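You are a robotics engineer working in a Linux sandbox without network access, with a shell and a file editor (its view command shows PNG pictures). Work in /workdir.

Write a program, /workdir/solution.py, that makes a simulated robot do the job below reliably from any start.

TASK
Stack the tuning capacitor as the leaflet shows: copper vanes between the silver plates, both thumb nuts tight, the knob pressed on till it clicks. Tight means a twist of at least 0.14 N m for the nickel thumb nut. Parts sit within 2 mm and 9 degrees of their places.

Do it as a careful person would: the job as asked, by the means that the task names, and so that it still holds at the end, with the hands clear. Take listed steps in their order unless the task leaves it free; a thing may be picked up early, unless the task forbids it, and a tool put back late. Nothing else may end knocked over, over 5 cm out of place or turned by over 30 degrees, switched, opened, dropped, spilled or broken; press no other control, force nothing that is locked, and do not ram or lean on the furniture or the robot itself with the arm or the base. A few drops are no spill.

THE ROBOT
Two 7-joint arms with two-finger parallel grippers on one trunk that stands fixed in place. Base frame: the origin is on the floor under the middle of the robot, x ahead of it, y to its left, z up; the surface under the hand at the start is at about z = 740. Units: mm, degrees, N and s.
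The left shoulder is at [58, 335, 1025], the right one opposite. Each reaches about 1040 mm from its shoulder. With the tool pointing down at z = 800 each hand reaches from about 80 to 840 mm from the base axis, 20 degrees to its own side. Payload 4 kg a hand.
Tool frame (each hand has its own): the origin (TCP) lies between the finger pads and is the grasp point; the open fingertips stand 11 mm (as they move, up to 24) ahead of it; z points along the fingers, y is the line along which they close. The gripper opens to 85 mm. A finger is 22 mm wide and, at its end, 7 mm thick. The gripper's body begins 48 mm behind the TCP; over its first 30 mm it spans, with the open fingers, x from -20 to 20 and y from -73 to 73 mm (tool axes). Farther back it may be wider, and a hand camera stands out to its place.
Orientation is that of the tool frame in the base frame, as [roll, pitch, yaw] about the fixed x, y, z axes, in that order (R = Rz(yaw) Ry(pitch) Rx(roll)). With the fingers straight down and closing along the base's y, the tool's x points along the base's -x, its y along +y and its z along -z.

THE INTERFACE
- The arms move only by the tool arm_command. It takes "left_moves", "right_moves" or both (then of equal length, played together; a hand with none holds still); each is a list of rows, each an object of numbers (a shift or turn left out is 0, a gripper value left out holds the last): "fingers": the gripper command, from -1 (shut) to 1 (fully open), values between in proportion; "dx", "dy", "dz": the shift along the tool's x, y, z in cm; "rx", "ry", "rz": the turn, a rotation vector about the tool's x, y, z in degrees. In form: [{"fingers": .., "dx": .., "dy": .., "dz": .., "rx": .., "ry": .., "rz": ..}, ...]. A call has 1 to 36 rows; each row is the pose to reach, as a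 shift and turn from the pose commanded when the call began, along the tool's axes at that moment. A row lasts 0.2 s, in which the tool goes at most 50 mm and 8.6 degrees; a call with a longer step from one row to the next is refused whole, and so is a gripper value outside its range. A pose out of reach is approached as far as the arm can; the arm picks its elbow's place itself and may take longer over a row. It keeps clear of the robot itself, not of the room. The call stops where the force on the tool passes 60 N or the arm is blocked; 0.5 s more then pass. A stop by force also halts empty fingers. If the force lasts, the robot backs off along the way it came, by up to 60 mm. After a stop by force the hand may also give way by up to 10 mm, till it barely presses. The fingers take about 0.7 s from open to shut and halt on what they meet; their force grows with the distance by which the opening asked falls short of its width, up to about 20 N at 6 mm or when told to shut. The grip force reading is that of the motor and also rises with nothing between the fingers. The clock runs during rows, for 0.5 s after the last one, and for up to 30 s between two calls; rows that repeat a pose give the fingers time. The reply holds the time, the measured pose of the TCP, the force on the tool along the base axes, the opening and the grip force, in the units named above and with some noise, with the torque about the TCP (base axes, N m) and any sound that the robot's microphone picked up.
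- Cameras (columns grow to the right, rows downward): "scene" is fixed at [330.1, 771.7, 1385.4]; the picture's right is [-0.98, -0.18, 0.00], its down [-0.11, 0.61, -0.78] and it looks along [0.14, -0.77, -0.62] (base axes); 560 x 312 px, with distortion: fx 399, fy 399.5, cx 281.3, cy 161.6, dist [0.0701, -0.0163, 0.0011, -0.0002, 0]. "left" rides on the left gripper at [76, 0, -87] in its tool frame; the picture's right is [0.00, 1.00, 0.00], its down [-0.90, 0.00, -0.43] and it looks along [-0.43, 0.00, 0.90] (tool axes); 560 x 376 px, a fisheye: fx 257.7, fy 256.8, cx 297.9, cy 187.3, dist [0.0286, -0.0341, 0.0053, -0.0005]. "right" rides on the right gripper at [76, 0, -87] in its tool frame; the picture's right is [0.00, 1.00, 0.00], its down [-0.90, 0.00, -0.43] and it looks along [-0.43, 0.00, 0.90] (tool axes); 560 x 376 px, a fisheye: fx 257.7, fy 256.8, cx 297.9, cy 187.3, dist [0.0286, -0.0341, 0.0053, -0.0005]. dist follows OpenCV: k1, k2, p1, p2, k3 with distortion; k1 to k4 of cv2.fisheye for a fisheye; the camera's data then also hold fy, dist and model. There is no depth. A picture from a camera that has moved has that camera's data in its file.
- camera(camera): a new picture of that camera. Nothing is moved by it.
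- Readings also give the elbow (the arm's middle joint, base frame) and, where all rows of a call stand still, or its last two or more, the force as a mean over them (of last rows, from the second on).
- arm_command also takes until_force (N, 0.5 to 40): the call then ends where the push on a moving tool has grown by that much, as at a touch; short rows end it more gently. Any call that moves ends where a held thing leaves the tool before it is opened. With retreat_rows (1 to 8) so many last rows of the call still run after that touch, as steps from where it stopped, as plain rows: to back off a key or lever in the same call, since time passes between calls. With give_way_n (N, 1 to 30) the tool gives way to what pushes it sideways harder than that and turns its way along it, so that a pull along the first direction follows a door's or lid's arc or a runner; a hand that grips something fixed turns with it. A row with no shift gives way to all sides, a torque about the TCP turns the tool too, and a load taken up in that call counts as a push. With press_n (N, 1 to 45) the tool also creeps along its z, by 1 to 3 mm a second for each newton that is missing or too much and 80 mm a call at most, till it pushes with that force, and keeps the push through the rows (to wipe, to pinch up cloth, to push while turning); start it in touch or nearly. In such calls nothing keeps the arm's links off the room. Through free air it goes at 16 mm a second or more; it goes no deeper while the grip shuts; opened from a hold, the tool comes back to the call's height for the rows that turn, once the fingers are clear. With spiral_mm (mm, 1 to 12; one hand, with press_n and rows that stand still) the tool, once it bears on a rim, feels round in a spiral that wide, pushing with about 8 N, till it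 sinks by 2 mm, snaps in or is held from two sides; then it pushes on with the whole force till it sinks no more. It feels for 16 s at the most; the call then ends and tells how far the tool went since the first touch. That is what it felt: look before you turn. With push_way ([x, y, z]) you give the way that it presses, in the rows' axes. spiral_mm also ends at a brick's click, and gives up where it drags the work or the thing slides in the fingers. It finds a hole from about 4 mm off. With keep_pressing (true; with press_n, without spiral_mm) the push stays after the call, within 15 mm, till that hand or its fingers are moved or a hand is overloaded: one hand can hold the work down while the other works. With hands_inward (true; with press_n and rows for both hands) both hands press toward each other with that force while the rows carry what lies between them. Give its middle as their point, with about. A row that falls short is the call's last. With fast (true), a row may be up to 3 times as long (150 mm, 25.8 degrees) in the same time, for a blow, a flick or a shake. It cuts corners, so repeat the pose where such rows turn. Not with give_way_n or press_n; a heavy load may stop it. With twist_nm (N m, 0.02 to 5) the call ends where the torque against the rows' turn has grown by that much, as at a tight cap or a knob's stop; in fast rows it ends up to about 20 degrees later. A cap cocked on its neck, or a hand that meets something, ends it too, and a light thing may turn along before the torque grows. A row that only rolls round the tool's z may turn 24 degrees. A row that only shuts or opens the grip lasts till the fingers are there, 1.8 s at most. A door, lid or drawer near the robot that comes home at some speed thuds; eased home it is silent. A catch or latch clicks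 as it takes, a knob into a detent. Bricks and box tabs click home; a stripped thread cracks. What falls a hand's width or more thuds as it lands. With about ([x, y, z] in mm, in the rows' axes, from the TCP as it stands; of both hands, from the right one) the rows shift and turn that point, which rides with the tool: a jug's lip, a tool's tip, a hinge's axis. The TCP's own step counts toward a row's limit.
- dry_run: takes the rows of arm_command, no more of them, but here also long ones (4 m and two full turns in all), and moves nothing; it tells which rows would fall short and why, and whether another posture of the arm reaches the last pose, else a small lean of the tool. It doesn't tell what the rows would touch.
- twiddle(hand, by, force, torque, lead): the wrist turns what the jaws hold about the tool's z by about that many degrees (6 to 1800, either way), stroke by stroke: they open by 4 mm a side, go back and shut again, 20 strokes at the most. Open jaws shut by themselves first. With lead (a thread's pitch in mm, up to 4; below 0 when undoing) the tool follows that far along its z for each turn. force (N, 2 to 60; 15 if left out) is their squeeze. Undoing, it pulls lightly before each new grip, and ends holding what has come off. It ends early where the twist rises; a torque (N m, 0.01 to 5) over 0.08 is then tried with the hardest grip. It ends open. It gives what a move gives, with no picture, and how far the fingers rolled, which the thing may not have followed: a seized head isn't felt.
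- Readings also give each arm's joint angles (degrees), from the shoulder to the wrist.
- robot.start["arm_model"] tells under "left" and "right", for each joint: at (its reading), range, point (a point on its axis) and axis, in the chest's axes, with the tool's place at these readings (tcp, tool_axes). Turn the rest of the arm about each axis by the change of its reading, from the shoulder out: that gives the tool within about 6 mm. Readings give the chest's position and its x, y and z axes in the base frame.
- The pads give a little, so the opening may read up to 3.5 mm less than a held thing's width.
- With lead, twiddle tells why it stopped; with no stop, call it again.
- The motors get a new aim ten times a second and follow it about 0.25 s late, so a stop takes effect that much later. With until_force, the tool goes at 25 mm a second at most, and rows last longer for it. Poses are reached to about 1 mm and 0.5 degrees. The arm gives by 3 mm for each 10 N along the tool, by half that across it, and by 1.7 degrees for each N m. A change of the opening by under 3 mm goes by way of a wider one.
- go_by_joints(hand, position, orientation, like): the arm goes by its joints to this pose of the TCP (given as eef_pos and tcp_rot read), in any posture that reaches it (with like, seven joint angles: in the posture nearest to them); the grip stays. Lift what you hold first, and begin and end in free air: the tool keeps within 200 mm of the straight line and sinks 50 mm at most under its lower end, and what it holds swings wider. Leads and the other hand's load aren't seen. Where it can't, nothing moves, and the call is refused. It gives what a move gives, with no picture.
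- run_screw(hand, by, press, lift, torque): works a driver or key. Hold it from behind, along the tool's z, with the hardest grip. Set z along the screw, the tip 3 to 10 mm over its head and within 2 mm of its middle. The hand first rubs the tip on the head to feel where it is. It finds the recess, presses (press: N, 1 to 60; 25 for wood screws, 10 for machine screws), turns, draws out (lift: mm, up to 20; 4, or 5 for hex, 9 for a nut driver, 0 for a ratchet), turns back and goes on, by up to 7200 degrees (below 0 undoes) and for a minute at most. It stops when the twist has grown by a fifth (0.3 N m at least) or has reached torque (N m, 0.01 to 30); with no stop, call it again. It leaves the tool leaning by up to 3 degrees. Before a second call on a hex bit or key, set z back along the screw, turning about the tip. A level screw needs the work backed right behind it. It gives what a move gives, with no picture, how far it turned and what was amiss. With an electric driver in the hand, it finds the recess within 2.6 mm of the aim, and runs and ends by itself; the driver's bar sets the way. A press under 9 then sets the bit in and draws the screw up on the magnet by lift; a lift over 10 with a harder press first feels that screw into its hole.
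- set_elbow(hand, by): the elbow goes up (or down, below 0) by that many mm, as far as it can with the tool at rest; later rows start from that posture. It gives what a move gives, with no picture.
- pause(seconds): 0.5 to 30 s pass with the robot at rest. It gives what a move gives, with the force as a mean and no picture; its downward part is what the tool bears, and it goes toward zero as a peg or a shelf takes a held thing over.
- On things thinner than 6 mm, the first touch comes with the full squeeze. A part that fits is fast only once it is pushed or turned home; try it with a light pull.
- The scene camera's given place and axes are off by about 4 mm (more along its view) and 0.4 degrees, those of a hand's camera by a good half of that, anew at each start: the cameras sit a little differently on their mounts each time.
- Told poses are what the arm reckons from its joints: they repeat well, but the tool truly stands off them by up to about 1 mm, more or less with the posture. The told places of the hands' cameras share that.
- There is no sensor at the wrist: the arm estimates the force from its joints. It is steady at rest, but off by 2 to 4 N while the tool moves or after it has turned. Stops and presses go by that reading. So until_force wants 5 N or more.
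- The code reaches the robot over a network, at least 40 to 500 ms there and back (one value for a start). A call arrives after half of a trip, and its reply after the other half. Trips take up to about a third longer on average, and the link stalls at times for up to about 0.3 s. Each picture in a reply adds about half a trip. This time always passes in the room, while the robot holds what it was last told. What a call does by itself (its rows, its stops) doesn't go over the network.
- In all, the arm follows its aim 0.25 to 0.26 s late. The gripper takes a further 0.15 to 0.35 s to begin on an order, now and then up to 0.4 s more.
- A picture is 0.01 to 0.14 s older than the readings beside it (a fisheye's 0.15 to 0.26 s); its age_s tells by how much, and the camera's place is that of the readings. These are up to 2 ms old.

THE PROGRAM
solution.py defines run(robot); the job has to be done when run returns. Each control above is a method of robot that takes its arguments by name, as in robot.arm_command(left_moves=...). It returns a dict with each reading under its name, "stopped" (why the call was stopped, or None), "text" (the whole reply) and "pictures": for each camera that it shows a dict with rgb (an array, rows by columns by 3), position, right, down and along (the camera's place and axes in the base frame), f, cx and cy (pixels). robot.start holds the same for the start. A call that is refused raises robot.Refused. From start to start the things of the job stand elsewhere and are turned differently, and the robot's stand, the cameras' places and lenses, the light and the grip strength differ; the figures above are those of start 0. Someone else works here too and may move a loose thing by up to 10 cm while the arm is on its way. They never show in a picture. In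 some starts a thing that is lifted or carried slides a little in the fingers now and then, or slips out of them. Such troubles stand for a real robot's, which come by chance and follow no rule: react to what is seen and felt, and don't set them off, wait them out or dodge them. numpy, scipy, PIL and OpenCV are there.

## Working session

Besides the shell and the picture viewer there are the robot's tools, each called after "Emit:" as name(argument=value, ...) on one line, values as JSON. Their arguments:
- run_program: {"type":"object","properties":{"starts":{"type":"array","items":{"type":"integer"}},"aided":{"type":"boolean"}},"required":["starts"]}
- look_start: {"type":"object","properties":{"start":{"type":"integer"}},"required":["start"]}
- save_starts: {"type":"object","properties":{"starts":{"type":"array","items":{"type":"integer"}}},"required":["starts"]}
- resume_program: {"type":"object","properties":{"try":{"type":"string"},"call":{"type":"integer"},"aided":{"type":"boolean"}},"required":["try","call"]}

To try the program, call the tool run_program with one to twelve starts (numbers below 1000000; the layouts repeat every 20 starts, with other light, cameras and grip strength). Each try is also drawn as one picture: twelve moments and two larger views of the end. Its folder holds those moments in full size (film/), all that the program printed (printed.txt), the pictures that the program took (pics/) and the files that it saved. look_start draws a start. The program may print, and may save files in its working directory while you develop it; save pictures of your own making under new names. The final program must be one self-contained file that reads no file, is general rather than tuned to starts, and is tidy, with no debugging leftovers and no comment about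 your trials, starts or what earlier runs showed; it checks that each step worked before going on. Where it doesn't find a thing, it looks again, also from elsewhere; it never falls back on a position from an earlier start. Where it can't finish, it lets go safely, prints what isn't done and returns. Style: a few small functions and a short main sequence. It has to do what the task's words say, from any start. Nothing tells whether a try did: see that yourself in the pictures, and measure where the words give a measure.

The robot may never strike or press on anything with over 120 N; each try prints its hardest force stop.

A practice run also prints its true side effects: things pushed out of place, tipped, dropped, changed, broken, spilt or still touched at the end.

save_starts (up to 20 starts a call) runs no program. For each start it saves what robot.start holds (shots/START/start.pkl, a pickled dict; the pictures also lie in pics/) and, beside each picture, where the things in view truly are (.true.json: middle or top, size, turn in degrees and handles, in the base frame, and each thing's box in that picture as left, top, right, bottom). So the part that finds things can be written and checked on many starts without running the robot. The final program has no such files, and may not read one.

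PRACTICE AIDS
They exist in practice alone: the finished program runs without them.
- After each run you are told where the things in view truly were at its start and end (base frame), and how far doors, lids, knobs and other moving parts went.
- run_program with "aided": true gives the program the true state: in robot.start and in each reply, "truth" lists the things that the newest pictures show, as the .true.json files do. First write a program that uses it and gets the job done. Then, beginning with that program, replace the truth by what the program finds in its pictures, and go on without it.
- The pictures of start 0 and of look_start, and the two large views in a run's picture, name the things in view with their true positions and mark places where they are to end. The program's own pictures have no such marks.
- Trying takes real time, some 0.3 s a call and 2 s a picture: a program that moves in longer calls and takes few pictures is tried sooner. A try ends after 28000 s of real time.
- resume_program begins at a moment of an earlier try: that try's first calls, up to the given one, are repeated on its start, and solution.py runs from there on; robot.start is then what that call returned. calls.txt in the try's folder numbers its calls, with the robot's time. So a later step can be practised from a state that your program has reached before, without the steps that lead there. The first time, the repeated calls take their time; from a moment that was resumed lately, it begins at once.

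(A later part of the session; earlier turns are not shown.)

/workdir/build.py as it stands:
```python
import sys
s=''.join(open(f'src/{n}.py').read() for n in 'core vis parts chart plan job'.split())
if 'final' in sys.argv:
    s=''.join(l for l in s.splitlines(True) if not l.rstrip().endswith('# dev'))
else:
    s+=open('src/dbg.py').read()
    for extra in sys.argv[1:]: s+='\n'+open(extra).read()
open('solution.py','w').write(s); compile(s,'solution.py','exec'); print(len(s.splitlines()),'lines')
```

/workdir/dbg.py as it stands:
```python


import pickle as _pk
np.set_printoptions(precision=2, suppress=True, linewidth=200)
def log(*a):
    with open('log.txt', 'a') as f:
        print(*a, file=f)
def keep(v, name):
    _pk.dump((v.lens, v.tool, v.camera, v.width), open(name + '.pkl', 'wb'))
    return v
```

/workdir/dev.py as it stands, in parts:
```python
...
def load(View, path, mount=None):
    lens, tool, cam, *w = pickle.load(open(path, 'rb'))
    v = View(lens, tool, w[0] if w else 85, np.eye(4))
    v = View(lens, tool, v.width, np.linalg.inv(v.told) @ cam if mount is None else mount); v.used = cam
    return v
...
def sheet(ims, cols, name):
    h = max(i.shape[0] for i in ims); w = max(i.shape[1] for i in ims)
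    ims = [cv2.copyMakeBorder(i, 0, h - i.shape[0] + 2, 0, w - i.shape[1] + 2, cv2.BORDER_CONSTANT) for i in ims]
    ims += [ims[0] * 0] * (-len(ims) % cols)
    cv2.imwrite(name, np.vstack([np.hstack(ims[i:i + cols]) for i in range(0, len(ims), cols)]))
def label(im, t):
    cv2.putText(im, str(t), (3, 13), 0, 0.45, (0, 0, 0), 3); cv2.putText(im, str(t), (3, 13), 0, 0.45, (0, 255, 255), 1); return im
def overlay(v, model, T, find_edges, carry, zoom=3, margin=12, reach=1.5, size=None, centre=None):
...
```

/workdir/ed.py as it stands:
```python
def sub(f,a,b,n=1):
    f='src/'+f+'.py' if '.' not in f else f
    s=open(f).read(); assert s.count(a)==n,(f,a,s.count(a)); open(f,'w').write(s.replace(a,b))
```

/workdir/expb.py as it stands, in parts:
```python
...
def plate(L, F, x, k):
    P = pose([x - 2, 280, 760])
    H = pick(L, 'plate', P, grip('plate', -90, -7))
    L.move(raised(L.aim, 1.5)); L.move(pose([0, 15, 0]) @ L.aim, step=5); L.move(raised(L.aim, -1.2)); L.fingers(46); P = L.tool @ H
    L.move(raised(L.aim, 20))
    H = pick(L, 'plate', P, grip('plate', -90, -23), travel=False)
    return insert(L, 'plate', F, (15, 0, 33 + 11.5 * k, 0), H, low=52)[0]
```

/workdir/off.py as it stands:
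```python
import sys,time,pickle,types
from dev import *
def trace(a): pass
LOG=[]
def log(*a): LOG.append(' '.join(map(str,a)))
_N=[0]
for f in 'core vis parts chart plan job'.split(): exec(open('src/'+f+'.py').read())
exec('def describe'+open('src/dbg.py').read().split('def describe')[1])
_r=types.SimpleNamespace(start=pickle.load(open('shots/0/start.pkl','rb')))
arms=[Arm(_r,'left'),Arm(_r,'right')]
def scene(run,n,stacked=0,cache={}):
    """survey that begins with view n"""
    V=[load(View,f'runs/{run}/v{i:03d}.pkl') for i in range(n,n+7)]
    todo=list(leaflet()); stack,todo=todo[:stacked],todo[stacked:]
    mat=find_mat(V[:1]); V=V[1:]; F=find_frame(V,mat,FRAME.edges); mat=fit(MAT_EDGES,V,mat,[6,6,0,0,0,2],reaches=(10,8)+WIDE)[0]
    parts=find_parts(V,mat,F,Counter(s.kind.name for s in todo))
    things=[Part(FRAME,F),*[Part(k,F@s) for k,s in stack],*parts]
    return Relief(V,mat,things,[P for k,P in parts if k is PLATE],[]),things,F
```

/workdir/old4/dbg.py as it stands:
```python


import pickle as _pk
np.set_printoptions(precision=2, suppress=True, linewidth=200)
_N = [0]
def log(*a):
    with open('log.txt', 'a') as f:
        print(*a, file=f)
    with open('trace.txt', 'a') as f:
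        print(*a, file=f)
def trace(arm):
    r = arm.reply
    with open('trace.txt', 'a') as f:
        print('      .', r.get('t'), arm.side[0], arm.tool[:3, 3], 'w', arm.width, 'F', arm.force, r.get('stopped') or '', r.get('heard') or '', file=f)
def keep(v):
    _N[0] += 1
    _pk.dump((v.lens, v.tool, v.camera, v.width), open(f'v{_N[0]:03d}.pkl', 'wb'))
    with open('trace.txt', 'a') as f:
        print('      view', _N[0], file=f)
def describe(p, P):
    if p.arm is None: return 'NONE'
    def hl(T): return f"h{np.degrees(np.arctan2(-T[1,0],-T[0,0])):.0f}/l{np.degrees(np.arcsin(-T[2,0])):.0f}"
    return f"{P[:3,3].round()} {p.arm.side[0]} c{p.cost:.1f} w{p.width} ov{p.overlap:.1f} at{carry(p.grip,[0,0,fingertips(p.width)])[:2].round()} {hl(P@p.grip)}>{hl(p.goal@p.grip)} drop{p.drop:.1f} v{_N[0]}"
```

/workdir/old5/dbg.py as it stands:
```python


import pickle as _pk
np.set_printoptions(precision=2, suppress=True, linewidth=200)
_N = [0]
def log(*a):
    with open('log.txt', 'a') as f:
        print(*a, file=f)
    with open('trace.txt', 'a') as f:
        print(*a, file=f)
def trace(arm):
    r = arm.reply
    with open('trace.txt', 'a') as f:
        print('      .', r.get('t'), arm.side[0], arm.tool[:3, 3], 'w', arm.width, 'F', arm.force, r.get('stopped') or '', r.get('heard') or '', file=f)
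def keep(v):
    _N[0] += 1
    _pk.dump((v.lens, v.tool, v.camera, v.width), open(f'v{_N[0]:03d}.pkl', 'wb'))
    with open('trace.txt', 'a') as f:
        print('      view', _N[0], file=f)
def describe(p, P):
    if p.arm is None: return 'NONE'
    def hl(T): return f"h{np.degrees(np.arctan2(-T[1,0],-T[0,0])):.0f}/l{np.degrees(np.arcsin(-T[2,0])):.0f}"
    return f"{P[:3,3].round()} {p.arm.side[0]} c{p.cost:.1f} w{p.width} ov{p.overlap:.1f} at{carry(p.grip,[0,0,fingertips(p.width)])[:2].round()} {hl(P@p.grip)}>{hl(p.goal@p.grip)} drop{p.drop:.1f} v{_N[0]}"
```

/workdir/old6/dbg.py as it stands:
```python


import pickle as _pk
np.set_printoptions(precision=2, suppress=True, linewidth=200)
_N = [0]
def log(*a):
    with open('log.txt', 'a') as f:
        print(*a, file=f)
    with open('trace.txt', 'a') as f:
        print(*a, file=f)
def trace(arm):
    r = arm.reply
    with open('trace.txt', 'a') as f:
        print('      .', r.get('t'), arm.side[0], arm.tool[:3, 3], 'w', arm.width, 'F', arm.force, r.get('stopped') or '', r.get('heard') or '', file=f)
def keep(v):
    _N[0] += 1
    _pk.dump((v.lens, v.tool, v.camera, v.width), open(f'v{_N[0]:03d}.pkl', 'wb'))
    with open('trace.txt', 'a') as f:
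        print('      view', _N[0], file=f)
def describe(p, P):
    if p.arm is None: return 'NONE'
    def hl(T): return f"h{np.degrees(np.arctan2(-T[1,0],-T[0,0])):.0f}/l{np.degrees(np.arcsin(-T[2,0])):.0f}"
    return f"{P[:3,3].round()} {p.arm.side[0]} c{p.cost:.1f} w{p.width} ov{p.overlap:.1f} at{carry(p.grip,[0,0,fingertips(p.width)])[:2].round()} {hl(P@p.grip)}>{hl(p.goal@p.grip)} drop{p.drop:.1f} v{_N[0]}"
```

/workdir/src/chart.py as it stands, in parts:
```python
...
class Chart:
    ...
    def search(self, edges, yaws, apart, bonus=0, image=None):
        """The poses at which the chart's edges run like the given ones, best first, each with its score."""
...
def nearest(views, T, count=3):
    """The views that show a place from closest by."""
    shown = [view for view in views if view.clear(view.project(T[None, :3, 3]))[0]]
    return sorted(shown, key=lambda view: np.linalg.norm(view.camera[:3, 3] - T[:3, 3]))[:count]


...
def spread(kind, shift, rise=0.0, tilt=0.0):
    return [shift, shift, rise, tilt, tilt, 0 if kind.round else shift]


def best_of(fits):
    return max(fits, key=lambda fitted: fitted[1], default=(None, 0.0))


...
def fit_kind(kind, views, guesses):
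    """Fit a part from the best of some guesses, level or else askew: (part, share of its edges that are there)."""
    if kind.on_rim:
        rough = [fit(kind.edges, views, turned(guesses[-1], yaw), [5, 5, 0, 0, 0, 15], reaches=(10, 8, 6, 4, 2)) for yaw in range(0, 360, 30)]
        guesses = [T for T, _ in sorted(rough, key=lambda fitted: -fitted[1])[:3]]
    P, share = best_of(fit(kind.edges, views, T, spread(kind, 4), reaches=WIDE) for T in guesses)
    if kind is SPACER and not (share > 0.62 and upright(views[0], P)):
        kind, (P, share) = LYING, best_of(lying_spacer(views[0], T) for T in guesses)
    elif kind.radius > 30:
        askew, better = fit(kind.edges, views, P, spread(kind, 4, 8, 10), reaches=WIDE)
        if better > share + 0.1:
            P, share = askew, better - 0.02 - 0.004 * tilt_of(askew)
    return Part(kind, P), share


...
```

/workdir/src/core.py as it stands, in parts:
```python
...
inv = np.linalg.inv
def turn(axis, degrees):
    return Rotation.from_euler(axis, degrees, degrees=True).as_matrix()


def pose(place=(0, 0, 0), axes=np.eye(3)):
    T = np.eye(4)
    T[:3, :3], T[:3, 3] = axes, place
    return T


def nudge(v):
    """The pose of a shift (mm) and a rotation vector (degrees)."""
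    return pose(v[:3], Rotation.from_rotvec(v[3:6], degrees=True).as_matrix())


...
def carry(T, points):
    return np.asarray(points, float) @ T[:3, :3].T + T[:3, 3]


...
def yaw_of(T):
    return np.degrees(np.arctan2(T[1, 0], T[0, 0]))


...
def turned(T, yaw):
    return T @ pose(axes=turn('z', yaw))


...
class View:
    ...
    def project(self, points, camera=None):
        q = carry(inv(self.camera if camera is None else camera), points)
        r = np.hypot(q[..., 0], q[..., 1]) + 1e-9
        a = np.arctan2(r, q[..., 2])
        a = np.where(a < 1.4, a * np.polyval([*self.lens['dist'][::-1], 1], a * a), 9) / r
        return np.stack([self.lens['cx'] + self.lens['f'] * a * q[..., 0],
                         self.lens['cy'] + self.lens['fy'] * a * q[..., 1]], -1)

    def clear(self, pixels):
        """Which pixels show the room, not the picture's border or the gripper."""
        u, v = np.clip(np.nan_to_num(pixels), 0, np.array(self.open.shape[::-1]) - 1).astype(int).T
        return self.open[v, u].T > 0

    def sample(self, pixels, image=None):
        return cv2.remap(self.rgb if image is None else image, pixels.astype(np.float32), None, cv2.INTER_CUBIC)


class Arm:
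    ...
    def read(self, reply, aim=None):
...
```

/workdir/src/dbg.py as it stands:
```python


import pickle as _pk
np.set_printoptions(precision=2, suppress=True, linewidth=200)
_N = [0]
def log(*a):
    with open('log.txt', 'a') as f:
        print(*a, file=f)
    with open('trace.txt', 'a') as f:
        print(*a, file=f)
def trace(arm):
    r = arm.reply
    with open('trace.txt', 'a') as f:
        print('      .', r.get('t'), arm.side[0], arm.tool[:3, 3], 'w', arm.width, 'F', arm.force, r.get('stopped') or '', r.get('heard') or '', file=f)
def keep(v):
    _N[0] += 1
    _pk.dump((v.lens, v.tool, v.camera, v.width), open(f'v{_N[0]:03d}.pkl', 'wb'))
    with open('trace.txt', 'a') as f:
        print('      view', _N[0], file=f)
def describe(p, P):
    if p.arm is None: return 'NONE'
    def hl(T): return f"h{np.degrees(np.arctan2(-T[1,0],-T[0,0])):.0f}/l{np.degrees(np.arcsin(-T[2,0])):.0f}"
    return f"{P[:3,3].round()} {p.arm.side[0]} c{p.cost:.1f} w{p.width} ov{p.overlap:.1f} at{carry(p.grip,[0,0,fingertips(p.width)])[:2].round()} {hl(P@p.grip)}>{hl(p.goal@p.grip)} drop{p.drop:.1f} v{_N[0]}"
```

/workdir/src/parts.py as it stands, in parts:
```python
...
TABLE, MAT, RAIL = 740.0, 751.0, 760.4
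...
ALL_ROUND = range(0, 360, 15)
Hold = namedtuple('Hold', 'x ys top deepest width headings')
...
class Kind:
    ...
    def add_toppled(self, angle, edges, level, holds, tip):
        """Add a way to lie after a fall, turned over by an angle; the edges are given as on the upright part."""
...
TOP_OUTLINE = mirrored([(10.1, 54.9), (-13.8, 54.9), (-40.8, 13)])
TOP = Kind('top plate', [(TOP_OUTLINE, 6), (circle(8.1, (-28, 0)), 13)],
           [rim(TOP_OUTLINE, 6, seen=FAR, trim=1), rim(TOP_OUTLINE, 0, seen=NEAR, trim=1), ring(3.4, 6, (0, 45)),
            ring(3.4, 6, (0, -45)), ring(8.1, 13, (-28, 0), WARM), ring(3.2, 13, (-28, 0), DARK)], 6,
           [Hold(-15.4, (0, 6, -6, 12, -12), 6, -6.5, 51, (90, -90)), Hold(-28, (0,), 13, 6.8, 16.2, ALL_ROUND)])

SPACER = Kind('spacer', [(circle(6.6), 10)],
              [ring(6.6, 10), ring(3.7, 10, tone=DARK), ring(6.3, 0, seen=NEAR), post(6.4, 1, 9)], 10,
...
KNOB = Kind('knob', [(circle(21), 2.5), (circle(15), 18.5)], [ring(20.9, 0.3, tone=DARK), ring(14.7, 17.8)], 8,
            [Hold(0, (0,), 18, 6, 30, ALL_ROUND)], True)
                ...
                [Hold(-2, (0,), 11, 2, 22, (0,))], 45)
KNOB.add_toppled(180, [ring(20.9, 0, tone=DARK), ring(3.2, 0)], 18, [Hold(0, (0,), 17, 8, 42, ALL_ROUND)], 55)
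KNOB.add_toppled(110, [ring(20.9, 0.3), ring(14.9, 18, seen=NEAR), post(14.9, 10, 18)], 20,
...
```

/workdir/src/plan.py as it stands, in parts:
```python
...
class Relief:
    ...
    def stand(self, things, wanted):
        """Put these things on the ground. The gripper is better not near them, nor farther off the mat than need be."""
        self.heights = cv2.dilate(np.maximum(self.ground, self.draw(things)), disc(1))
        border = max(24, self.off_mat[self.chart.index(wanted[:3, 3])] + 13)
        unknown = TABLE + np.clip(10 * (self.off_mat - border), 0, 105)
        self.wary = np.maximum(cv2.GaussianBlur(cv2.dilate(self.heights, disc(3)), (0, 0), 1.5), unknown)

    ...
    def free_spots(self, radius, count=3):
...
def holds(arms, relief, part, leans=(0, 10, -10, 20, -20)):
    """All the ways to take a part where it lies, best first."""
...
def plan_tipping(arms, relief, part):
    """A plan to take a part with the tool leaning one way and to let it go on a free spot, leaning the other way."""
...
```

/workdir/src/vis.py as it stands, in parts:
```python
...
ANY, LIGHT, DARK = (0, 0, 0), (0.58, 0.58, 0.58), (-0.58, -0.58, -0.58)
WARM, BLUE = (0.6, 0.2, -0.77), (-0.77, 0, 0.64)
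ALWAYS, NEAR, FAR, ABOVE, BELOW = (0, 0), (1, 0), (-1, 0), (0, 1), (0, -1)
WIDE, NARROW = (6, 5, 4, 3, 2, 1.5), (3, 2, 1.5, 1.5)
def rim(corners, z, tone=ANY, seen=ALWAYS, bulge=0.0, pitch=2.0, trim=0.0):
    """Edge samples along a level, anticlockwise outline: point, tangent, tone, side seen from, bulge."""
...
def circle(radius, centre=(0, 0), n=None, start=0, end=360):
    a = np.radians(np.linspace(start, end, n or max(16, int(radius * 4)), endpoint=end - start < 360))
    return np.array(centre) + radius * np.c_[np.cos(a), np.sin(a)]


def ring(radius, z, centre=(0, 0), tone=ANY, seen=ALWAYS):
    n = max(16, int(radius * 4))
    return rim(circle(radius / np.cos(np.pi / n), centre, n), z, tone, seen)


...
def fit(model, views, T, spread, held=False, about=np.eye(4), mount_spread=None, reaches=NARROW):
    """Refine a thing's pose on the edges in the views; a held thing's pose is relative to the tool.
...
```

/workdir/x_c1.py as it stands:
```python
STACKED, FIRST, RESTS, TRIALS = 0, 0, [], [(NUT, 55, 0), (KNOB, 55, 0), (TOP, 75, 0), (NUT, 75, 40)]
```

```bash
cd /workdir && cat > t45.py <<'EOF'
exec(open('off.py').read())
import pickle,glob,re
RING=ring(8.1,0,(0,0),WARM)
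def mouth(v,P):
    T=fit(RING,[v],P,[3,3,0,0,0,0],reaches=WIDE)[0]
    rs=(2.9,3.4,3.9,4.4,6)
    pr=v.sample(v.project(carry(T,np.array([np.c_[circle(r,n=16),np.zeros(16)] for r in rs]))))[...,0]
    return (np.mean(pr[:-1],1)/np.median(pr[-1])).round(2), round(np.linalg.norm(v.camera[:3,3]-T[:3,3]))
for run,n,P in pickle.load(open('tops.pkl','rb')):
    V=nearest([load(View,f'runs/{run}/v{i:03d}.pkl') for i in range(n+1,n+7)],P)
    B=pose(carry(P,[-27.5,0,0]),P[:3,:3]); B[2,3]=773.4 if n in (53,46) else 769
    print(run,n,[mouth(v,B) for v in V[:2]])
for d in sorted(glob.glob('runs/027_start*')):
    L=open(d+'/log.txt').read(); m=re.search(r'found top plate.*?\[(.*?)\]',L); x=np.array(m.group(1).split(),float)
    P=nudge(x); V=nearest([load(View,f'{d}/v{i:03d}.pkl') for i in range(2,8)],P)
    print(d[-2:],[mouth(v,P@pose([-28,0,13])) for v in V[:2]])
EOF
python t45.py | sed 's/array//g'
```

```text
035_start2 53 [(([0.58, 0.72, 0.84, 0.91], dtype=float32), 262), (([0.64, 0.76, 0.86, 0.93], dtype=float32), 313)]
035_start2 63 [(([0.29, 0.42, 0.56, 0.71], dtype=float32), 272), (([0.71, 0.84, 0.95, 1.02], dtype=float32), 301)]
035_start6 65 [(([0.6 , 0.74, 0.86, 0.94], dtype=float32), 296), (([0.41, 0.54, 0.67, 0.8 ], dtype=float32), 304)]
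035_start6 80 [(([0.28, 0.39, 0.51, 0.64], dtype=float32), 287), (([1.52, 1.39, 1.27, 1.17], dtype=float32), 302)]
035_start6 87 [(([0.35, 0.48, 0.63, 0.77], dtype=float32), 276), (([0.51, 0.64, 0.76, 0.87], dtype=float32), 320)]
035_start9 46 [(([0.7 , 0.79, 0.87, 0.93], dtype=float32), 260), (([0.57, 0.73, 0.86, 0.94], dtype=float32), 309)]
035_start9 56 [(([0.37, 0.49, 0.64, 0.8 ], dtype=float32), 263), (([0.55, 0.67, 0.78, 0.86], dtype=float32), 322)]
035_start9 63 [(([0.42, 0.53, 0.67, 0.79], dtype=float32), 277), (([0.69, 0.74, 0.77, 0.8 ], dtype=float32), 313)]
60 [(([0.74, 0.81, 0.87, 0.92], dtype=float32), 263), (([0.74, 0.83, 0.9 , 0.96], dtype=float32), 324)]
61 [(([0.57, 0.76, 0.88, 0.96], dtype=float32), 262), (([0.53, 0.68, 0.82, 0.91], dtype=float32), 327)]
63 [(([0.71, 0.82, 0.9 , 0.96], dtype=float32), 262), (([0.71, 0.81, 0.89, 0.95], dtype=float32), 324)]
66 [(([0.69, 0.82, 0.93, 0.98], dtype=float32), 262), (([0.63, 0.75, 0.85, 0.93], dtype=float32), 321)]
70 [(([0.58, 0.72, 0.87, 0.95], dtype=float32), 262), (([0.57, 0.72, 0.84, 0.93], dtype=float32), 326)]
71 [(([0.66, 0.76, 0.86, 0.92], dtype=float32), 262), (([0.59, 0.74, 0.85, 0.93], dtype=float32), 326)]
73 [(([0.74, 0.86, 0.94, 0.99], dtype=float32), 266), (([0.77, 0.85, 0.92, 0.97], dtype=float32), 327)]
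75 [(([0.89, 0.9 , 0.92, 0.93], dtype=float32), 263), (([0.58, 0.73, 0.86, 0.94], dtype=float32), 324)]
76 [(([1.05, 1.05, 1.07, 1.07], dtype=float32), 262), (([0.59, 0.74, 0.85, 0.93], dtype=float32), 324)]
78 [(([0.5 , 0.71, 0.87, 0.98], dtype=float32), 262), (([0.46, 0.66, 0.83, 0.93], dtype=float32), 320)]
```

```bash
cd /workdir && cat > t46.py <<'EOF'
exec(open('off.py').read())
import pickle,glob,re
def setup(k,r2,z2):
    TOP.edges=np.vstack([rim(TOP_OUTLINE, 6, seen=FAR, trim=1), rim(TOP_OUTLINE, 0, seen=NEAR, trim=1), ring(3.4, 6, (0, 45)), ring(3.4, 6, (0, -45))]+[ring(8.1, 13, (-28, 0), WARM)]*k+[ring(3.2, 13, (-28, 0), DARK)]*k)
    TOP.family.pop()
    TOP.add_toppled(167,[rim(TOP_OUTLINE, 0, seen=FAR, trim=1), rim(TOP_OUTLINE, 6, seen=NEAR, trim=1),ring(3.4, 0, (0, 45)), ring(3.4, 0, (0, -45))]+[ring(8.1,-4,(-28,0),WARM)]*k+[ring(r2,z2,(-28,0),DARK)]*k,10,[],75)
S=[]
for run,n,P in pickle.load(open('tops.pkl','rb')):
    S.append((n in (53,46),P,nearest([load(View,f'runs/{run}/v{i:03d}.pkl') for i in range(n+1,n+7)],P)))
for d in sorted(glob.glob('runs/027_start*'))[:6]:
    L=open(d+'/log.txt').read(); m=re.search(r'found top plate.*?\[(.*?)\]',L); P=nudge(np.array(m.group(1).split(),float))
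    mount=load(View,f'{d}/v013.pkl'); mount=inv(mount.told)@mount.camera
    S.append((True,P,nearest([load(View,f'{d}/v{i:03d}.pkl',mount) for i in range(2,8)],P)))
S.sort(key=lambda s:s[0])
for k,r2,z2 in ((1,3.7,-3.5),(3,3.7,-3.5),(3,4.1,-4)):
    setup(k,r2,z2); out=[]
    for up,P,V in S:
        G=[pose([*P[:2,3],z],turn('z',yaw_of(P))) for z in (MAT,RAIL)]
        out.append(' '.join(f'{fit_kind(w,V,G)[1]*100:.0f}' for w in TOP.family))
    print(k,r2,'flipped:',out[:6],'upright:',out[6:])
EOF
python t46.py
```

```text
1 3.7 flipped: ['68 85', '75 82', '80 86', '87 86', '83 95', '63 86'] upright: ['95 81', '93 82', '84 70', '95 86', '90 75', '94 81', '97 87', '80 68']
3 3.7 flipped: ['69 85', '69 83', '67 86', '84 85', '83 95', '68 84'] upright: ['96 78', '88 73', '77 59', '93 76', '89 69', '92 74', '98 84', '73 65']
3 4.1 flipped: ['69 81', '69 80', '67 83', '84 83', '83 93', '68 83'] upright: ['96 76', '88 71', '77 56', '93 74', '89 65', '92 71', '98 81', '73 63']
```

```bash
cd /workdir && python - <<'EOF'
from ed import sub
sub('parts',"ring(3.4, 0, (0, 45)), ring(3.4, 0, (0, -45)), ring(3.2, 0, (-28, 0))], 10,","ring(3.4, 0, (0, 45)), ring(3.4, 0, (0, -45)), ring(8.1, -4, (-28, 0), WARM), ring(3.7, -3.5, (-28, 0), DARK)], 10,")
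EOF
cat > t42.py <<'EOF'
exec(open('off.py').read())
for run,n in (('035_start2',63),('035_start2',77),('035_start9',70)):
    LOG.clear(); R,things,F=scene(run,n)
    part=next(p for p in things if p.kind.name=='top plate')
    R.stand([t for t in things if t is not part],part.pose)
    H=holds(arms,R,part,[30]); print(run,n,part.kind.tip,[(round(h.cost,1),round(h.overlap,1)) for h in H],[s[:2,3].round().tolist() for s in R.free_spots(0.7*56+10,8)])
    print(describe(plan_tipping(arms,R,part),part.pose))
EOF
python t42.py; grep -n "STEP 15\|STEP 16\|STEP 17" runs/027_start{60,61,71}/log.txt | head -12
```

```text
035_start2 63 75 [(np.float64(3.2), np.float64(3.7)), (np.float64(5.5), np.float64(2.2))] []
NONE
035_start2 77 75 [] []
NONE
035_start9 70 75 [] [[460.0, 232.0]]
NONE
runs/027_start60/log.txt:188:STEP 15 top plate 0 899.4
runs/027_start60/log.txt:202:STEP 16 thumb nut 0 971.6
runs/027_start60/log.txt:224:STEP 17 thumb nut 0 1257.5
runs/027_start61/log.txt:221:STEP 15 top plate 0 1046.9
runs/027_start61/log.txt:235:STEP 16 thumb nut 0 1123.2
runs/027_start61/log.txt:257:STEP 17 thumb nut 0 1401.9
runs/027_start71/log.txt:192:STEP 15 top plate 0 1163.3
runs/027_start71/log.txt:202:STEP 16 thumb nut 0 1220.8
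runs/027_start71/log.txt:208:STEP 16 thumb nut 1 1245.8
runs/027_start71/log.txt:234:STEP 17 thumb nut 0 1589.5
runs/027_start71/log.txt:239:STEP 17 thumb nut 1 1604.8
runs/027_start71/log.txt:247:STEP 17 thumb nut 2 1659.8
```

```bash
cd /workdir && python - <<'EOF'
from ed import sub
sub('plan',"""    spots = [turned(spot, yaw) for spot in relief.free_spots(0.7 * kind.radius + 10, 8) for yaw in ALL_ROUND]
""","""    places = [*relief.free_spots(0.7 * kind.radius + 10, 8)] or [pose(part.pose[:3, 3])]
    spots = [turned(place, yaw) for place in places for yaw in ALL_ROUND]
""")
EOF
awk '$2<=899.5{l=$0} END{print l}' runs/027_start60/calls.txt; awk '$2<=1047{l=$0} END{print l}' runs/027_start61/calls.txt;  awk '$2<=1605{l=$0} END{print l}' runs/027_start71/calls.txt
echo "STACKED, FIRST, RESTS, TRIALS = 15, 0, [], [(TOP, 75, 0), (TOP, 75, 30), (KNOB, 75, 40), (KNOB, 75, 80), (NUT, 75, 80)]" > x_c1.py; python build.py x_turn.py x_c1.py
```

```text
586 899.5 s camera
671 1047.0 s camera
784 1604.8 s arm_command
1410 lines
```

Emit:
resume_program(try="027_start60", call=586)

```text
start 60: the program ran to its end; ended at 2290 s after 723 calls; force stops 0; side effects: none; picture: runs/036_start60/film.png
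truly, at the start (base frame, mm): capacitor frame middle [456.0, 85.0, 802.0], turned -90.0 degrees; fixed plate middle [325.0, 280.0, 761.0], turned -90.0 degrees; brass spacer middle [512.0, 202.0, 756.0], turned -178.0 degrees; brass spacer middle [287.0, 88.0, 756.0], turned 138.0 degrees; copper moving vane middle [326.0, -120.0, 757.0], turned -90.0 degrees; fixed plate middle [395.0, 280.0, 761.0], turned -90.0 degrees; brass spacer middle [259.0, 43.0, 745.0], turned 17.0 degrees; brass spacer middle [276.0, -106.0, 756.0], turned -81.0 degrees; copper moving vane middle [414.0, -120.0, 757.0], turned -90.0 degrees; fixed plate middle [465.0, 280.0, 761.0], turned -90.0 degrees; brass spacer middle [242.0, 296.0, 745.0], turned -60.0 degrees; brass spacer middle [342.0, 106.0, 756.0], turned 83.0 degrees; copper moving vane middle [502.0, -120.0, 757.0], turned -90.0 degrees; fixed plate middle [535.0, 280.0, 761.0], turned -90.0 degrees; brass spacer middle [276.0, 218.0, 756.0], turned 110.0 degrees; brass spacer middle [339.0, 199.0, 756.0], turned 153.0 degrees
truly, at the end (base frame, mm): capacitor frame middle [456.0, 85.0, 802.0], turned -90.0 degrees; fixed plate middle [473.0, 85.0, 818.0], turned -90.0 degrees; copper moving vane middle [459.0, 85.0, 817.0], turned -90.0 degrees; fixed plate middle [473.0, 85.0, 795.0], turned -90.0 degrees; brass spacer middle [471.0, 130.0, 823.0], turned -75.0 degrees; copper moving vane middle [459.0, 85.0, 806.0], turned -90.0 degrees; fixed plate middle [473.0, 85.0, 784.0], turned -90.0 degrees; brass spacer middle [471.0, 40.0, 823.0], turned -79.0 degrees; copper moving vane middle [459.0, 85.0, 794.0], turned -90.0 degrees; fixed plate middle [473.0, 85.0, 806.0], turned -90.0 degrees; top plate middle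 [346.0, -100.0, 759.0], turned 20.0 degrees; nickel thumb nut middle [307.0, -27.0, 757.0], turned -90.0 degrees; nickel thumb nut middle [363.0, -27.0, 757.0], turned -90.0 degrees; skirted knob middle [552.0, -169.0, 761.0], turned -85.0 degrees; blue t-shirt middle [473.0, 538.0, 788.0], its own corners (two of the hem, then the upper outer ends) [[464.0, 632.0, 748.0], [492.0, 528.0, 746.0], [343.0, 618.0, 756.0], [532.0, 607.0, 745.0]], the middle of its top edge [440.0, 427.0, 748.0], 12% lying open; folded blue t-shirt middle [434.0, -364.0, 769.0], turned -89.0 degrees
top plate 1 [] toppled
top plate 1 [(1, [335.0, 201.0, 751.0])] M: top plate lay too close to something and was pushed clear
top plate 1 [(1, [331.0, 216.0, 752.0])] M: top plate lay too close to something and was pushed clear
top plate 1 [] DONE
top plate 1 [] toppled
top plate 1 [] toppled
top plate 1 [] toppled
top plate 1 [] toppled
top plate 1 [(1, [303.0, 129.0, 751.0])] M: top plate lay wrongly and had to be laid anew
top plate 1 [] DONE
knob 1 [] toppled
knob 1 [] M: knob is not where it was
knob 1 [] toppled
knob 1 [] toppled
knob 1 [(2, [560.0, -106.0, 751.0])] M: knob lay wrongly and had to be laid anew
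knob 1 [] DONE
knob 1 [] toppled
knob 1 [(1, [552.0, -171.0, 751.0])] M: knob is not where it was
knob 0 [] LOST
thumb nut 2 [] M: rt lies where the fingers cannot take it
thumb nut 2 [] M: rt lies where the fingers cannot take it
thumb nut 2 [] M: rt lies where the fingers cannot take it
```

```bash
cd /workdir && grep  "view\|^frame\|found top\|found knob\|topple\|push\|inspect\|plan\|MISHAP\|ways" runs/036_start60/trace.txt | tr -s ' ' | awk '/view/{v=$2;next} /^frame/{printf "\n@%d ", v-6;next} /ways/{w=$0;next} /found|inspect/{printf "%s%s; ", substr($0,1,90),w;next} {printf "%s; ", substr($0,1,100)}' | sed 's/False//g;s/top plate/T/g;s/found //g;s/ 0\. 0\. / /g;s/ways //g' | cut -c1-420 | head -20
```

```text
@1  T 0 0  [568.87 83.81 760.4 -0.01] 0.81 0.86 [0.86, 0.7];  knob 0 0  [464.99 -33.56 751. 0. ] 0.83 0.71 [0.71, 0.28, 0.39]; topple T [569. 84. 760.] l c3.2 w16.2 ov4.7 at[-30. 8.] h105/l30>h-90/l-75 drop0.0 v12;  inspect T 0 [-0.46 1.42 0. 0.17] 0.95 [0.95, 0.76]; 
@16  T 0 1  [ 335.5 201.41 751. -0. -0. -106.79] 0.75 0.9 [0.79, 0.9];  knob 0 0  [465.08 -34.21 751. 0. ] 0.79 0.69 [0.69, 0.25, 0.45];  push [335. 201. 751.] l c2.6 w0 ov0.0 at[40. 33.] h-170/l0>h-170/l0 drop0.0 v22 [326.81 250.65]; MISHAP the T lay too close to something and was pushed clear; 
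@23  T 0 1  [330.52 216.09 751.79 -0.19 -6.64 -63.35] 0.77 0.78 [0.75, 0.78];  knob 0 0  [464.9 -33.82 751. 0. ] 0.87 0.73 [0.73, 0.26, 0.37];  push [331. 216. 752.] l c2.4 w0 ov0.0 at[ 37. -47.] h170/l0>h170/l0 drop0.0 v29 [339.21 265.33]; MISHAP the T lay too close to something and was pushed clear; 
@30  T 0 0  [328.83 215.38 755.42 6.61 6.08 -70.56] 0.72 0.79 [0.79, 0.79];  knob 0 0  [464.77 -33.51 751. 0. ] 0.87 0.7 [0.7, 0.26, 0.39]; topple T [329. 215. 755.] l c2.9 w51 ov6.2 at[-15. -2.] h-156/l28>h-90/l-75 drop0.0 v36;  inspect T 75 [ -0.11 -0.73 -2.55 0.8 -10.61 0.2 ] 0.88 [0.86, 0.88]; 
@41  T 0 0  [350.91 95.73 752.04 1.79 9.39 -27.82] 0.81 0.83 [0.83, 0.75];  knob 0 0  [465. -34.12 751. 0. ] 0.82 0.58 [0.58, 0.32, 0.4]; topple T [351. 96. 752.] l c3.2 w16.2 ov4.7 at[-24. -7.] h-84/l25>h30/l-75 drop0.0 v47;  inspect T 0 [-0.45 -0.86 -0. -0.27] 0.96 [0.96, 0.88]; 
@51  T 0 0  [285.95 -86.88 753.93 -2.83 6.85 41.28] 0.69 0.91 [0.91, 0.84];  knob 0 0  [465.21 -33.61 751. 0. ] 0.84 0.71 [0.71, 0.21, 0.37]; topple T [286. -87. 754.] l c3.3 w16.2 ov4.7 at[-30. 8.] h142/l31>h-90/l-75 drop0.0 v57;  inspect T 0 [-0.99 0.03 -0. 0.23] 0.89 [0.89, 0.78]; 
@61  T 0 0  [352.42 270.87 760.94 -10.33 5.22 132.8 ] 0.78 0.81 [0.81, 0.74];  knob 0 0  [465.26 -34.06 751. 0. ] 0.78 0.72 [0.72, 0.22, 0.44]; topple T [352. 271. 761.] l c2.2 w51 ov9.5 at[-15. 5.] h-142/l30>h-90/l-75 drop0.0 v67;  inspect T 0 [ 0.48 1.1 -0. 0. -0. 0.36] 0.77 [0.77, 0.73]; 
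@71  T 0 1  [302.86 128.65 751. 171.39] 0.83 0.88 [0.8, 0.88];  knob 0 0  [465.01 -34.06 751. 0. ] 0.87 0.72 [0.72, 0.22, 0.35];  inspect T 75 [ 0.64 -1.01 0. 0.16] 0.95 [0.84, 0.95];  plan  [302. 130. 751.] l c4.4 w51 ov3.7 at[-14. -8.] h82/l30>h30/l-75 drop0.0 v78; MISHAP the T lay wrongly and had to be laid anew; 
@81  T 0 0  [341.43 -86.74 753.56 -8.02 5.49 109.59] 0.8 0.86 [0.86, 0.8];  knob 0 0  [464.78 -33.43 751. 0. ] 0.87 0.69 [0.69, 0.24, 0.4]; topple knob [465. -33. 751.] r c4.2 w30 ov6.5 at[0. 0.] h180/l30>h-90/l-75 drop0.0 v87;  inspect knob 0 [-0.02 0.68 0. 0. ] 0.79 [0.79, 0.23, 0.55]; 
@96  T 0 0  [341.35 -86.88 752.54 -9.65 6.97 109.13] 0.75 0.76 [0.76, 0.75];  knob 0 0  [532.59 -58.47 751. 0. ] 0.81 0.72 [0.72, 0.19, 0.42]; topple knob [533. -58. 751.] r c4.7 w30 ov6.5 at[0. 0.] h-105/l30>h-60/l-75 drop0.0 v102;  inspect knob 0 [-0.36 2.29 0. 0. ] 0.79 [0.79, 0.23, 0.56]; MISHAP the knob is not where it was; 
@105  T 0 0  [341.29 -86.66 753.78 -7.43 5.02 109.43] 0.79 0.87 [0.87, 0.84];  knob 0 0  [ 546.04 -109.44 751. 0. ] 0.73 0.69 [0.69, 0.25, 0.38]; topple knob [ 546. -109. 751.] r c4.7 w30 ov6.5 at[0. 0.] h-60/l30>h-60/l-75 drop0.0 v111;  inspect knob 0 [-0.66 1.48 0. 0. ] 0.8 [0.8, 0.26, 0.53]; 
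@115  T 0 0  [341.22 -86.81 753.08 -8.24 6.25 109.28] 0.76 0.87 [0.87, 0.83];  knob 0 0  [434.93 -94.14 751. 0. ] 0.76 0.75 [0.75, 0.27, 0.42]; topple knob [435. -94. 751.] r c4.7 w30 ov9.0 at[ 3. -4.] h-60/l30>h-60/l-75 drop3.2 v121;  inspect knob 0 [-0.08 0.78 0. 0. ] 0.79 [0.79, 0.24, 0.56]; 
@125  T 0 0  [341.44 -87.02 752.69 -9.26 5.62 108.98] 0.77 0.73 [0.73, 0.72];  knob 0 2  [ 560.08 -106.32 751. 32.99] 0.64 0.85 [0.25, 0.29, 0.85];  inspect knob 55 [0.75 0.65 0. 0.09] 0.59 [0.28, 0.33, 0.59];  plan  [ 560. -105. 751.] l c2.3 w42 ov7.0 at[13. 0.] h33/l30>h30/l-55 drop5.6 v132; MISHAP the knob lay wrongly and had to be laid anew; 
@135  T 0 0  [341.54 -86.86 753.86 -7.8 5.81 109.46] 0.8 0.84 [0.84, 0.8];  knob 0 0  [ 429.67 -141.34 751. 0. ] 0.83 0.73 [0.73, 0.27, 0.41]; topple knob [ 430. -141. 751.] r c4.4 w30 ov9.0 at[-3. -4.] h-120/l30>h-60/l-75 drop3.2 v141;  inspect knob 0 [-0.66 1.5 0. 0. ] 0.79 [0.79, 0.2, 0.49]; 
@145  T 0 0  [341.27 -86.81 752.59 -9.46 6.59 109.08] 0.74 0.75 [0.75, 0.72];  knob 0 1  [ 551.88 -171.02 751. 0. ] 0.47 0.5 [0.29, 0.5, 0.44];  knob 0 1  [209.12 -95.71 740. 0. ] 0.45 0.16 [0.15, 0.16];  knob 0 0  [204.99 -36.77 740. 0. ] 0.42 0.12 [0.12, 0.12];  knob 0 0  [205.05 -5.51 740. 0. ] 0.42 0.16 [0.16, 0.12];  knob 0 2  [368.14 -38.54 751. 43.33] 0.42 0.26 [0.13, 0.11, 0.26];  knob 1 1  [ 551.9 -170.77 75
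@154  T 0 0  [341.05 -87.03 753.61 -7.94 4.9 109.35] 0.77 0.83 [0.83, 0.79];  knob 0 2  [538.8 297.56 751. 86.4 ] 0.48 0.32 [0.22, 0.16, 0.32];  knob 0 2  [ 554.31 -139.15 751. -0. -0. -118.01] 0.45 0.28 [0.13, 0.18, 0.28];  knob 0 1  [674.55 3.63 740. 0. ] 0.44 0.29 [0.25, 0.29];  knob 0 2  [ 548.91 320.9 751. -0. -0. -120.82] 0.43 0.29 [0.14, 0.18, 0.29];  knob 0 2  [300.68 -38.28 751. -10.51] 0.41 0.25 [0.14, 0.15
@161  T 0 0  [341.3 -87.04 752.72 -8.35 6.25 109.27] 0.75 0.86 [0.86, 0.81];  knob 0 1  [ 552.07 -170.48 751. 0. ] 0.5 0.61 [0.3, 0.61, 0.48];  knob 1 1  [ 552.07 -170.47 751. 0. ] 0.86 0.61 [0.3, 0.61, 0.49]; topple thumb nut NONE; MISHAP a part lies where the fingers cannot take it; 
@168  T 0 1  [341.5 -87.11 751. 109.34] 0.79 0.72 [0.71, 0.72];  knob 0 1  [212.78 -32.58 740. 0. ] 0.49 0.11 [0.11, 0.11];  knob 0 0  [218.23 158.79 740. 0. ] 0.46 0.15 [0.15, 0.14];  knob 0 0  [676.65 5.47 740. 0. ] 0.45 0.21 [0.21, 0.18];  knob 0 2  [520.85 235.02 751. 90.69] 0.44 0.29 [0.2, 0.16, 0.29];  knob 0 1  [ 551.82 -171.66 751. 0. ] 0.44 0.51 [0.3, 0.51, 0.4];  knob 1 1  [ 551.79 -171.63 751. 0. ] 0.67 0.
```

View /workdir/runs/036_start60/film.png

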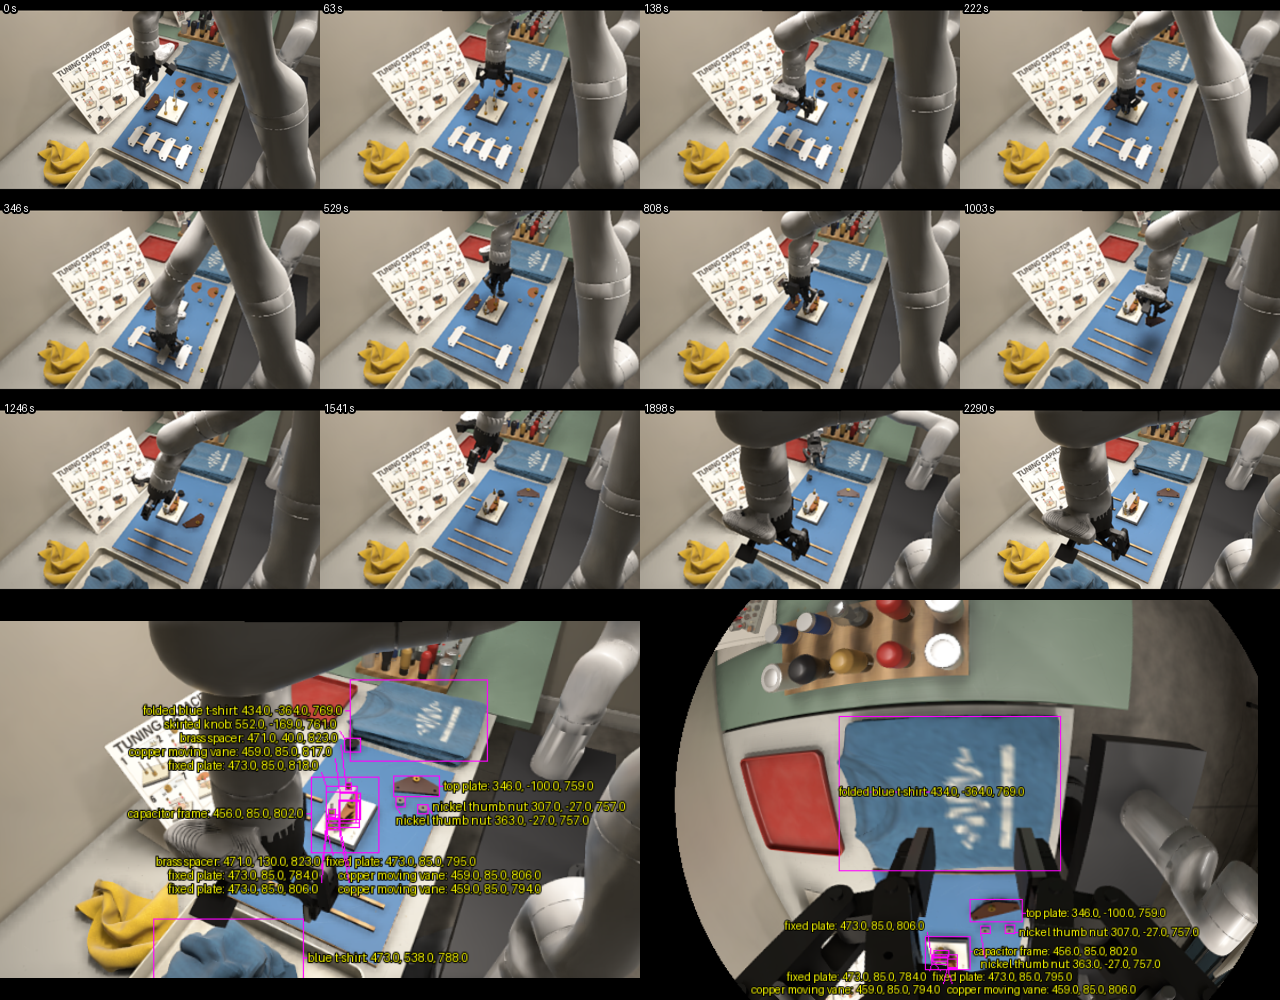

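```bash
cd /workdir && cat > t47.py <<'EOF'
exec(open('off.py').read())
ims=[]; P=pose([552,-170.5,751]); k=KNOB.family[1]
V=[load(View,f'runs/036_start60/v{i:03d}.pkl') for i in range(146,175)]
for v in nearest(V,P,4)+[V[152-146],V[153-146]]:
    Q,s=fit(k.edges,[v],P,spread(k,4),reaches=WIDE)
    ims.append(label(overlay(v,k.edges[::3],Q,find_edges,carry,zoom=4,size=(70,70)),f'{s:.2f} {np.linalg.norm(v.camera[:3,3]-P[:3,3]):.0f}'))
sheet(ims,6,'v/s.png')
EOF
python t47.py
```

```text
(no output)
```

View /workdir/v/s.png

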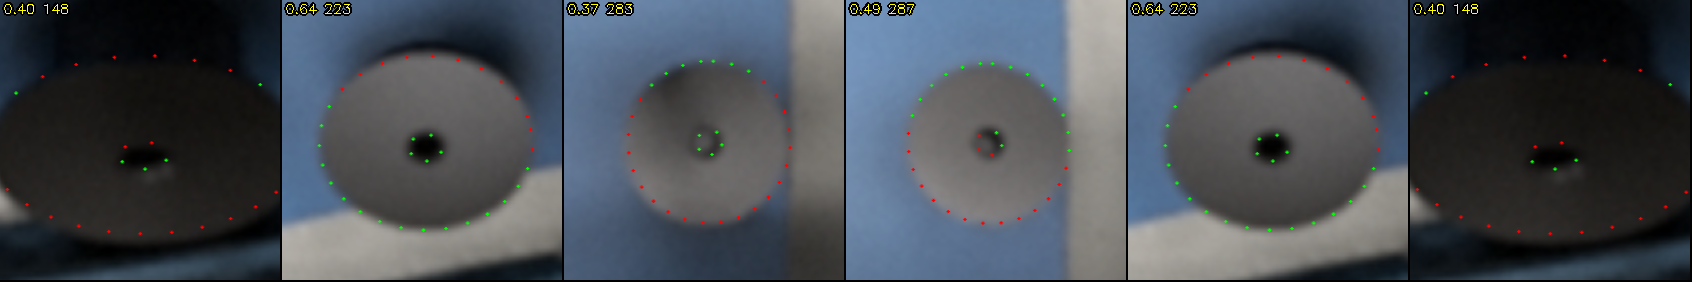

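```bash
cd /workdir && python - <<'EOF'
from ed import sub
sub('parts',"[ring(20.9, 0, tone=DARK), ring(3.2, 0)]","[ring(20.9, 0), ring(3.2, 0)]")
s=open('t46.py').read()
s=s.replace("S.sort(","""for n,up,x in ((16,0,(335.5,201.4,-106.8)),(23,0,(330.5,216,-63.3)),(30,0,(328.8,215.4,-70)),(71,0,(302.9,128.6,171.4)),(41,1,(351,95.7,-27.8)),(51,1,(286,-87,41)),(61,1,(352.4,270.9,132.8)),(81,1,(341.4,-86.8,109.5)),(96,1,(341.4,-86.8,109.5)),(125,1,(341.4,-86.8,109.5)),(168,1,(341.4,-86.8,109.5))):
    P=pose([*x[:2],MAT],turn('z',x[2])); S.append((bool(up),P,nearest([load(View,f'runs/036_start60/v{i:03d}.pkl') for i in range(n+1,n+7)],P)))
S.sort(""").replace("out[:6]","out[:10]").replace("out[6:]","out[10:]").replace("((1,3.7,-3.5),(3,3.7,-3.5),(3,4.1,-4))","((1,3.7,-3.5),(3,3.7,-3.5),(5,3.7,-3.5))")
open('t46.py','w').write(s)
EOF
python t46.py | tr -d "'"
```

```text
1 3.7 flipped: [68 85, 75 82, 80 86, 87 86, 83 95, 63 86, 75 88, 77 73, 83 87, 80 88] upright: [95 81, 93 82, 84 70, 95 86, 90 75, 94 81, 97 87, 80 68, 83 75, 91 84, 81 74, 86 81, 76 75, 73 72, 71 72]
3 3.7 flipped: [69 85, 69 83, 67 86, 84 85, 83 95, 68 84, 74 82, 68 63, 75 80, 83 87] upright: [96 78, 88 73, 77 59, 93 76, 89 69, 92 74, 98 84, 73 65, 74 67, 87 78, 77 66, 79 68, 66 62, 63 61, 62 58]
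5 3.7 flipped: [69 84, 74 83, 75 87, 83 85, 85 94, 65 83, 72 79, 61 60, 71 71, 83 87] upright: [97 77, 85 67, 74 55, 92 75, 87 70, 90 72, 98 83, 71 63, 65 63, 85 75, 75 63, 76 62, 60 56, 59 57, 56 51]
```

```bash
cd /workdir && python - <<'EOF'
from ed import sub
sub('chart',"""    P, share = best_of(fit(kind.edges, views, T, spread(kind, 4), reaches=WIDE) for T in guesses)
""","""    if kind is TOP and guesses[0][2, 3] < MAT + 0.1:
        guesses = [*guesses, guesses[0] @ ON_BUSH]
    P, share = best_of(fit(kind.edges, views, T, spread(kind, 4), reaches=WIDE) for T in guesses)
""")
sub('parts',"""Hold(-28, (0,), 13, 6.8, 16.2, ALL_ROUND)])
""","""Hold(-28, (0,), 13, 6.8, 16.2, ALL_ROUND)])
ON_BUSH = pose([0, 0, 1.3], turn('y', 7.6))
""")
sub('t46.py',"((1,3.7,-3.5),(3,3.7,-3.5),(5,3.7,-3.5))","((1,3.7,-3.5),(2,3.7,-3.5),(3,3.7,-3.5))")
EOF
python t46.py | tr -d "'"
```

```text
1 3.7 flipped: [71 85, 75 82, 80 86, 87 86, 83 95, 70 86, 75 88, 77 73, 83 87, 87 88] upright: [95 81, 93 82, 84 70, 95 86, 90 75, 94 81, 97 87, 80 68, 88 75, 90 84, 81 74, 85 81, 83 75, 74 72, 75 72]
2 3.7 flipped: [71 85, 72 82, 73 86, 85 86, 83 95, 70 85, 70 84, 73 67, 79 83, 87 87] upright: [96 80, 90 77, 79 61, 94 78, 89 73, 93 77, 98 85, 76 67, 84 70, 87 80, 79 69, 78 73, 75 67, 69 66, 68 64]
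3 3.7 flipped: [71 85, 69 83, 67 86, 84 85, 83 95, 71 84, 74 82, 68 63, 76 80, 84 87] upright: [96 78, 88 73, 77 59, 93 76, 89 69, 92 74, 98 84, 73 65, 81 67, 84 78, 77 66, 79 68, 70 62, 65 61, 63 58]
```

```bash
cd /workdir && rm -rf old6 && cp -r src old6 && python build.py final && (python -m pyflakes solution.py 2>&1 | head); python build.py; df -h /workdir | tail -1
```

```text
1320 lines
python3.13: No module named pyflakes
1367 lines
/dev/vda        252G   12G   70G  15% /
```

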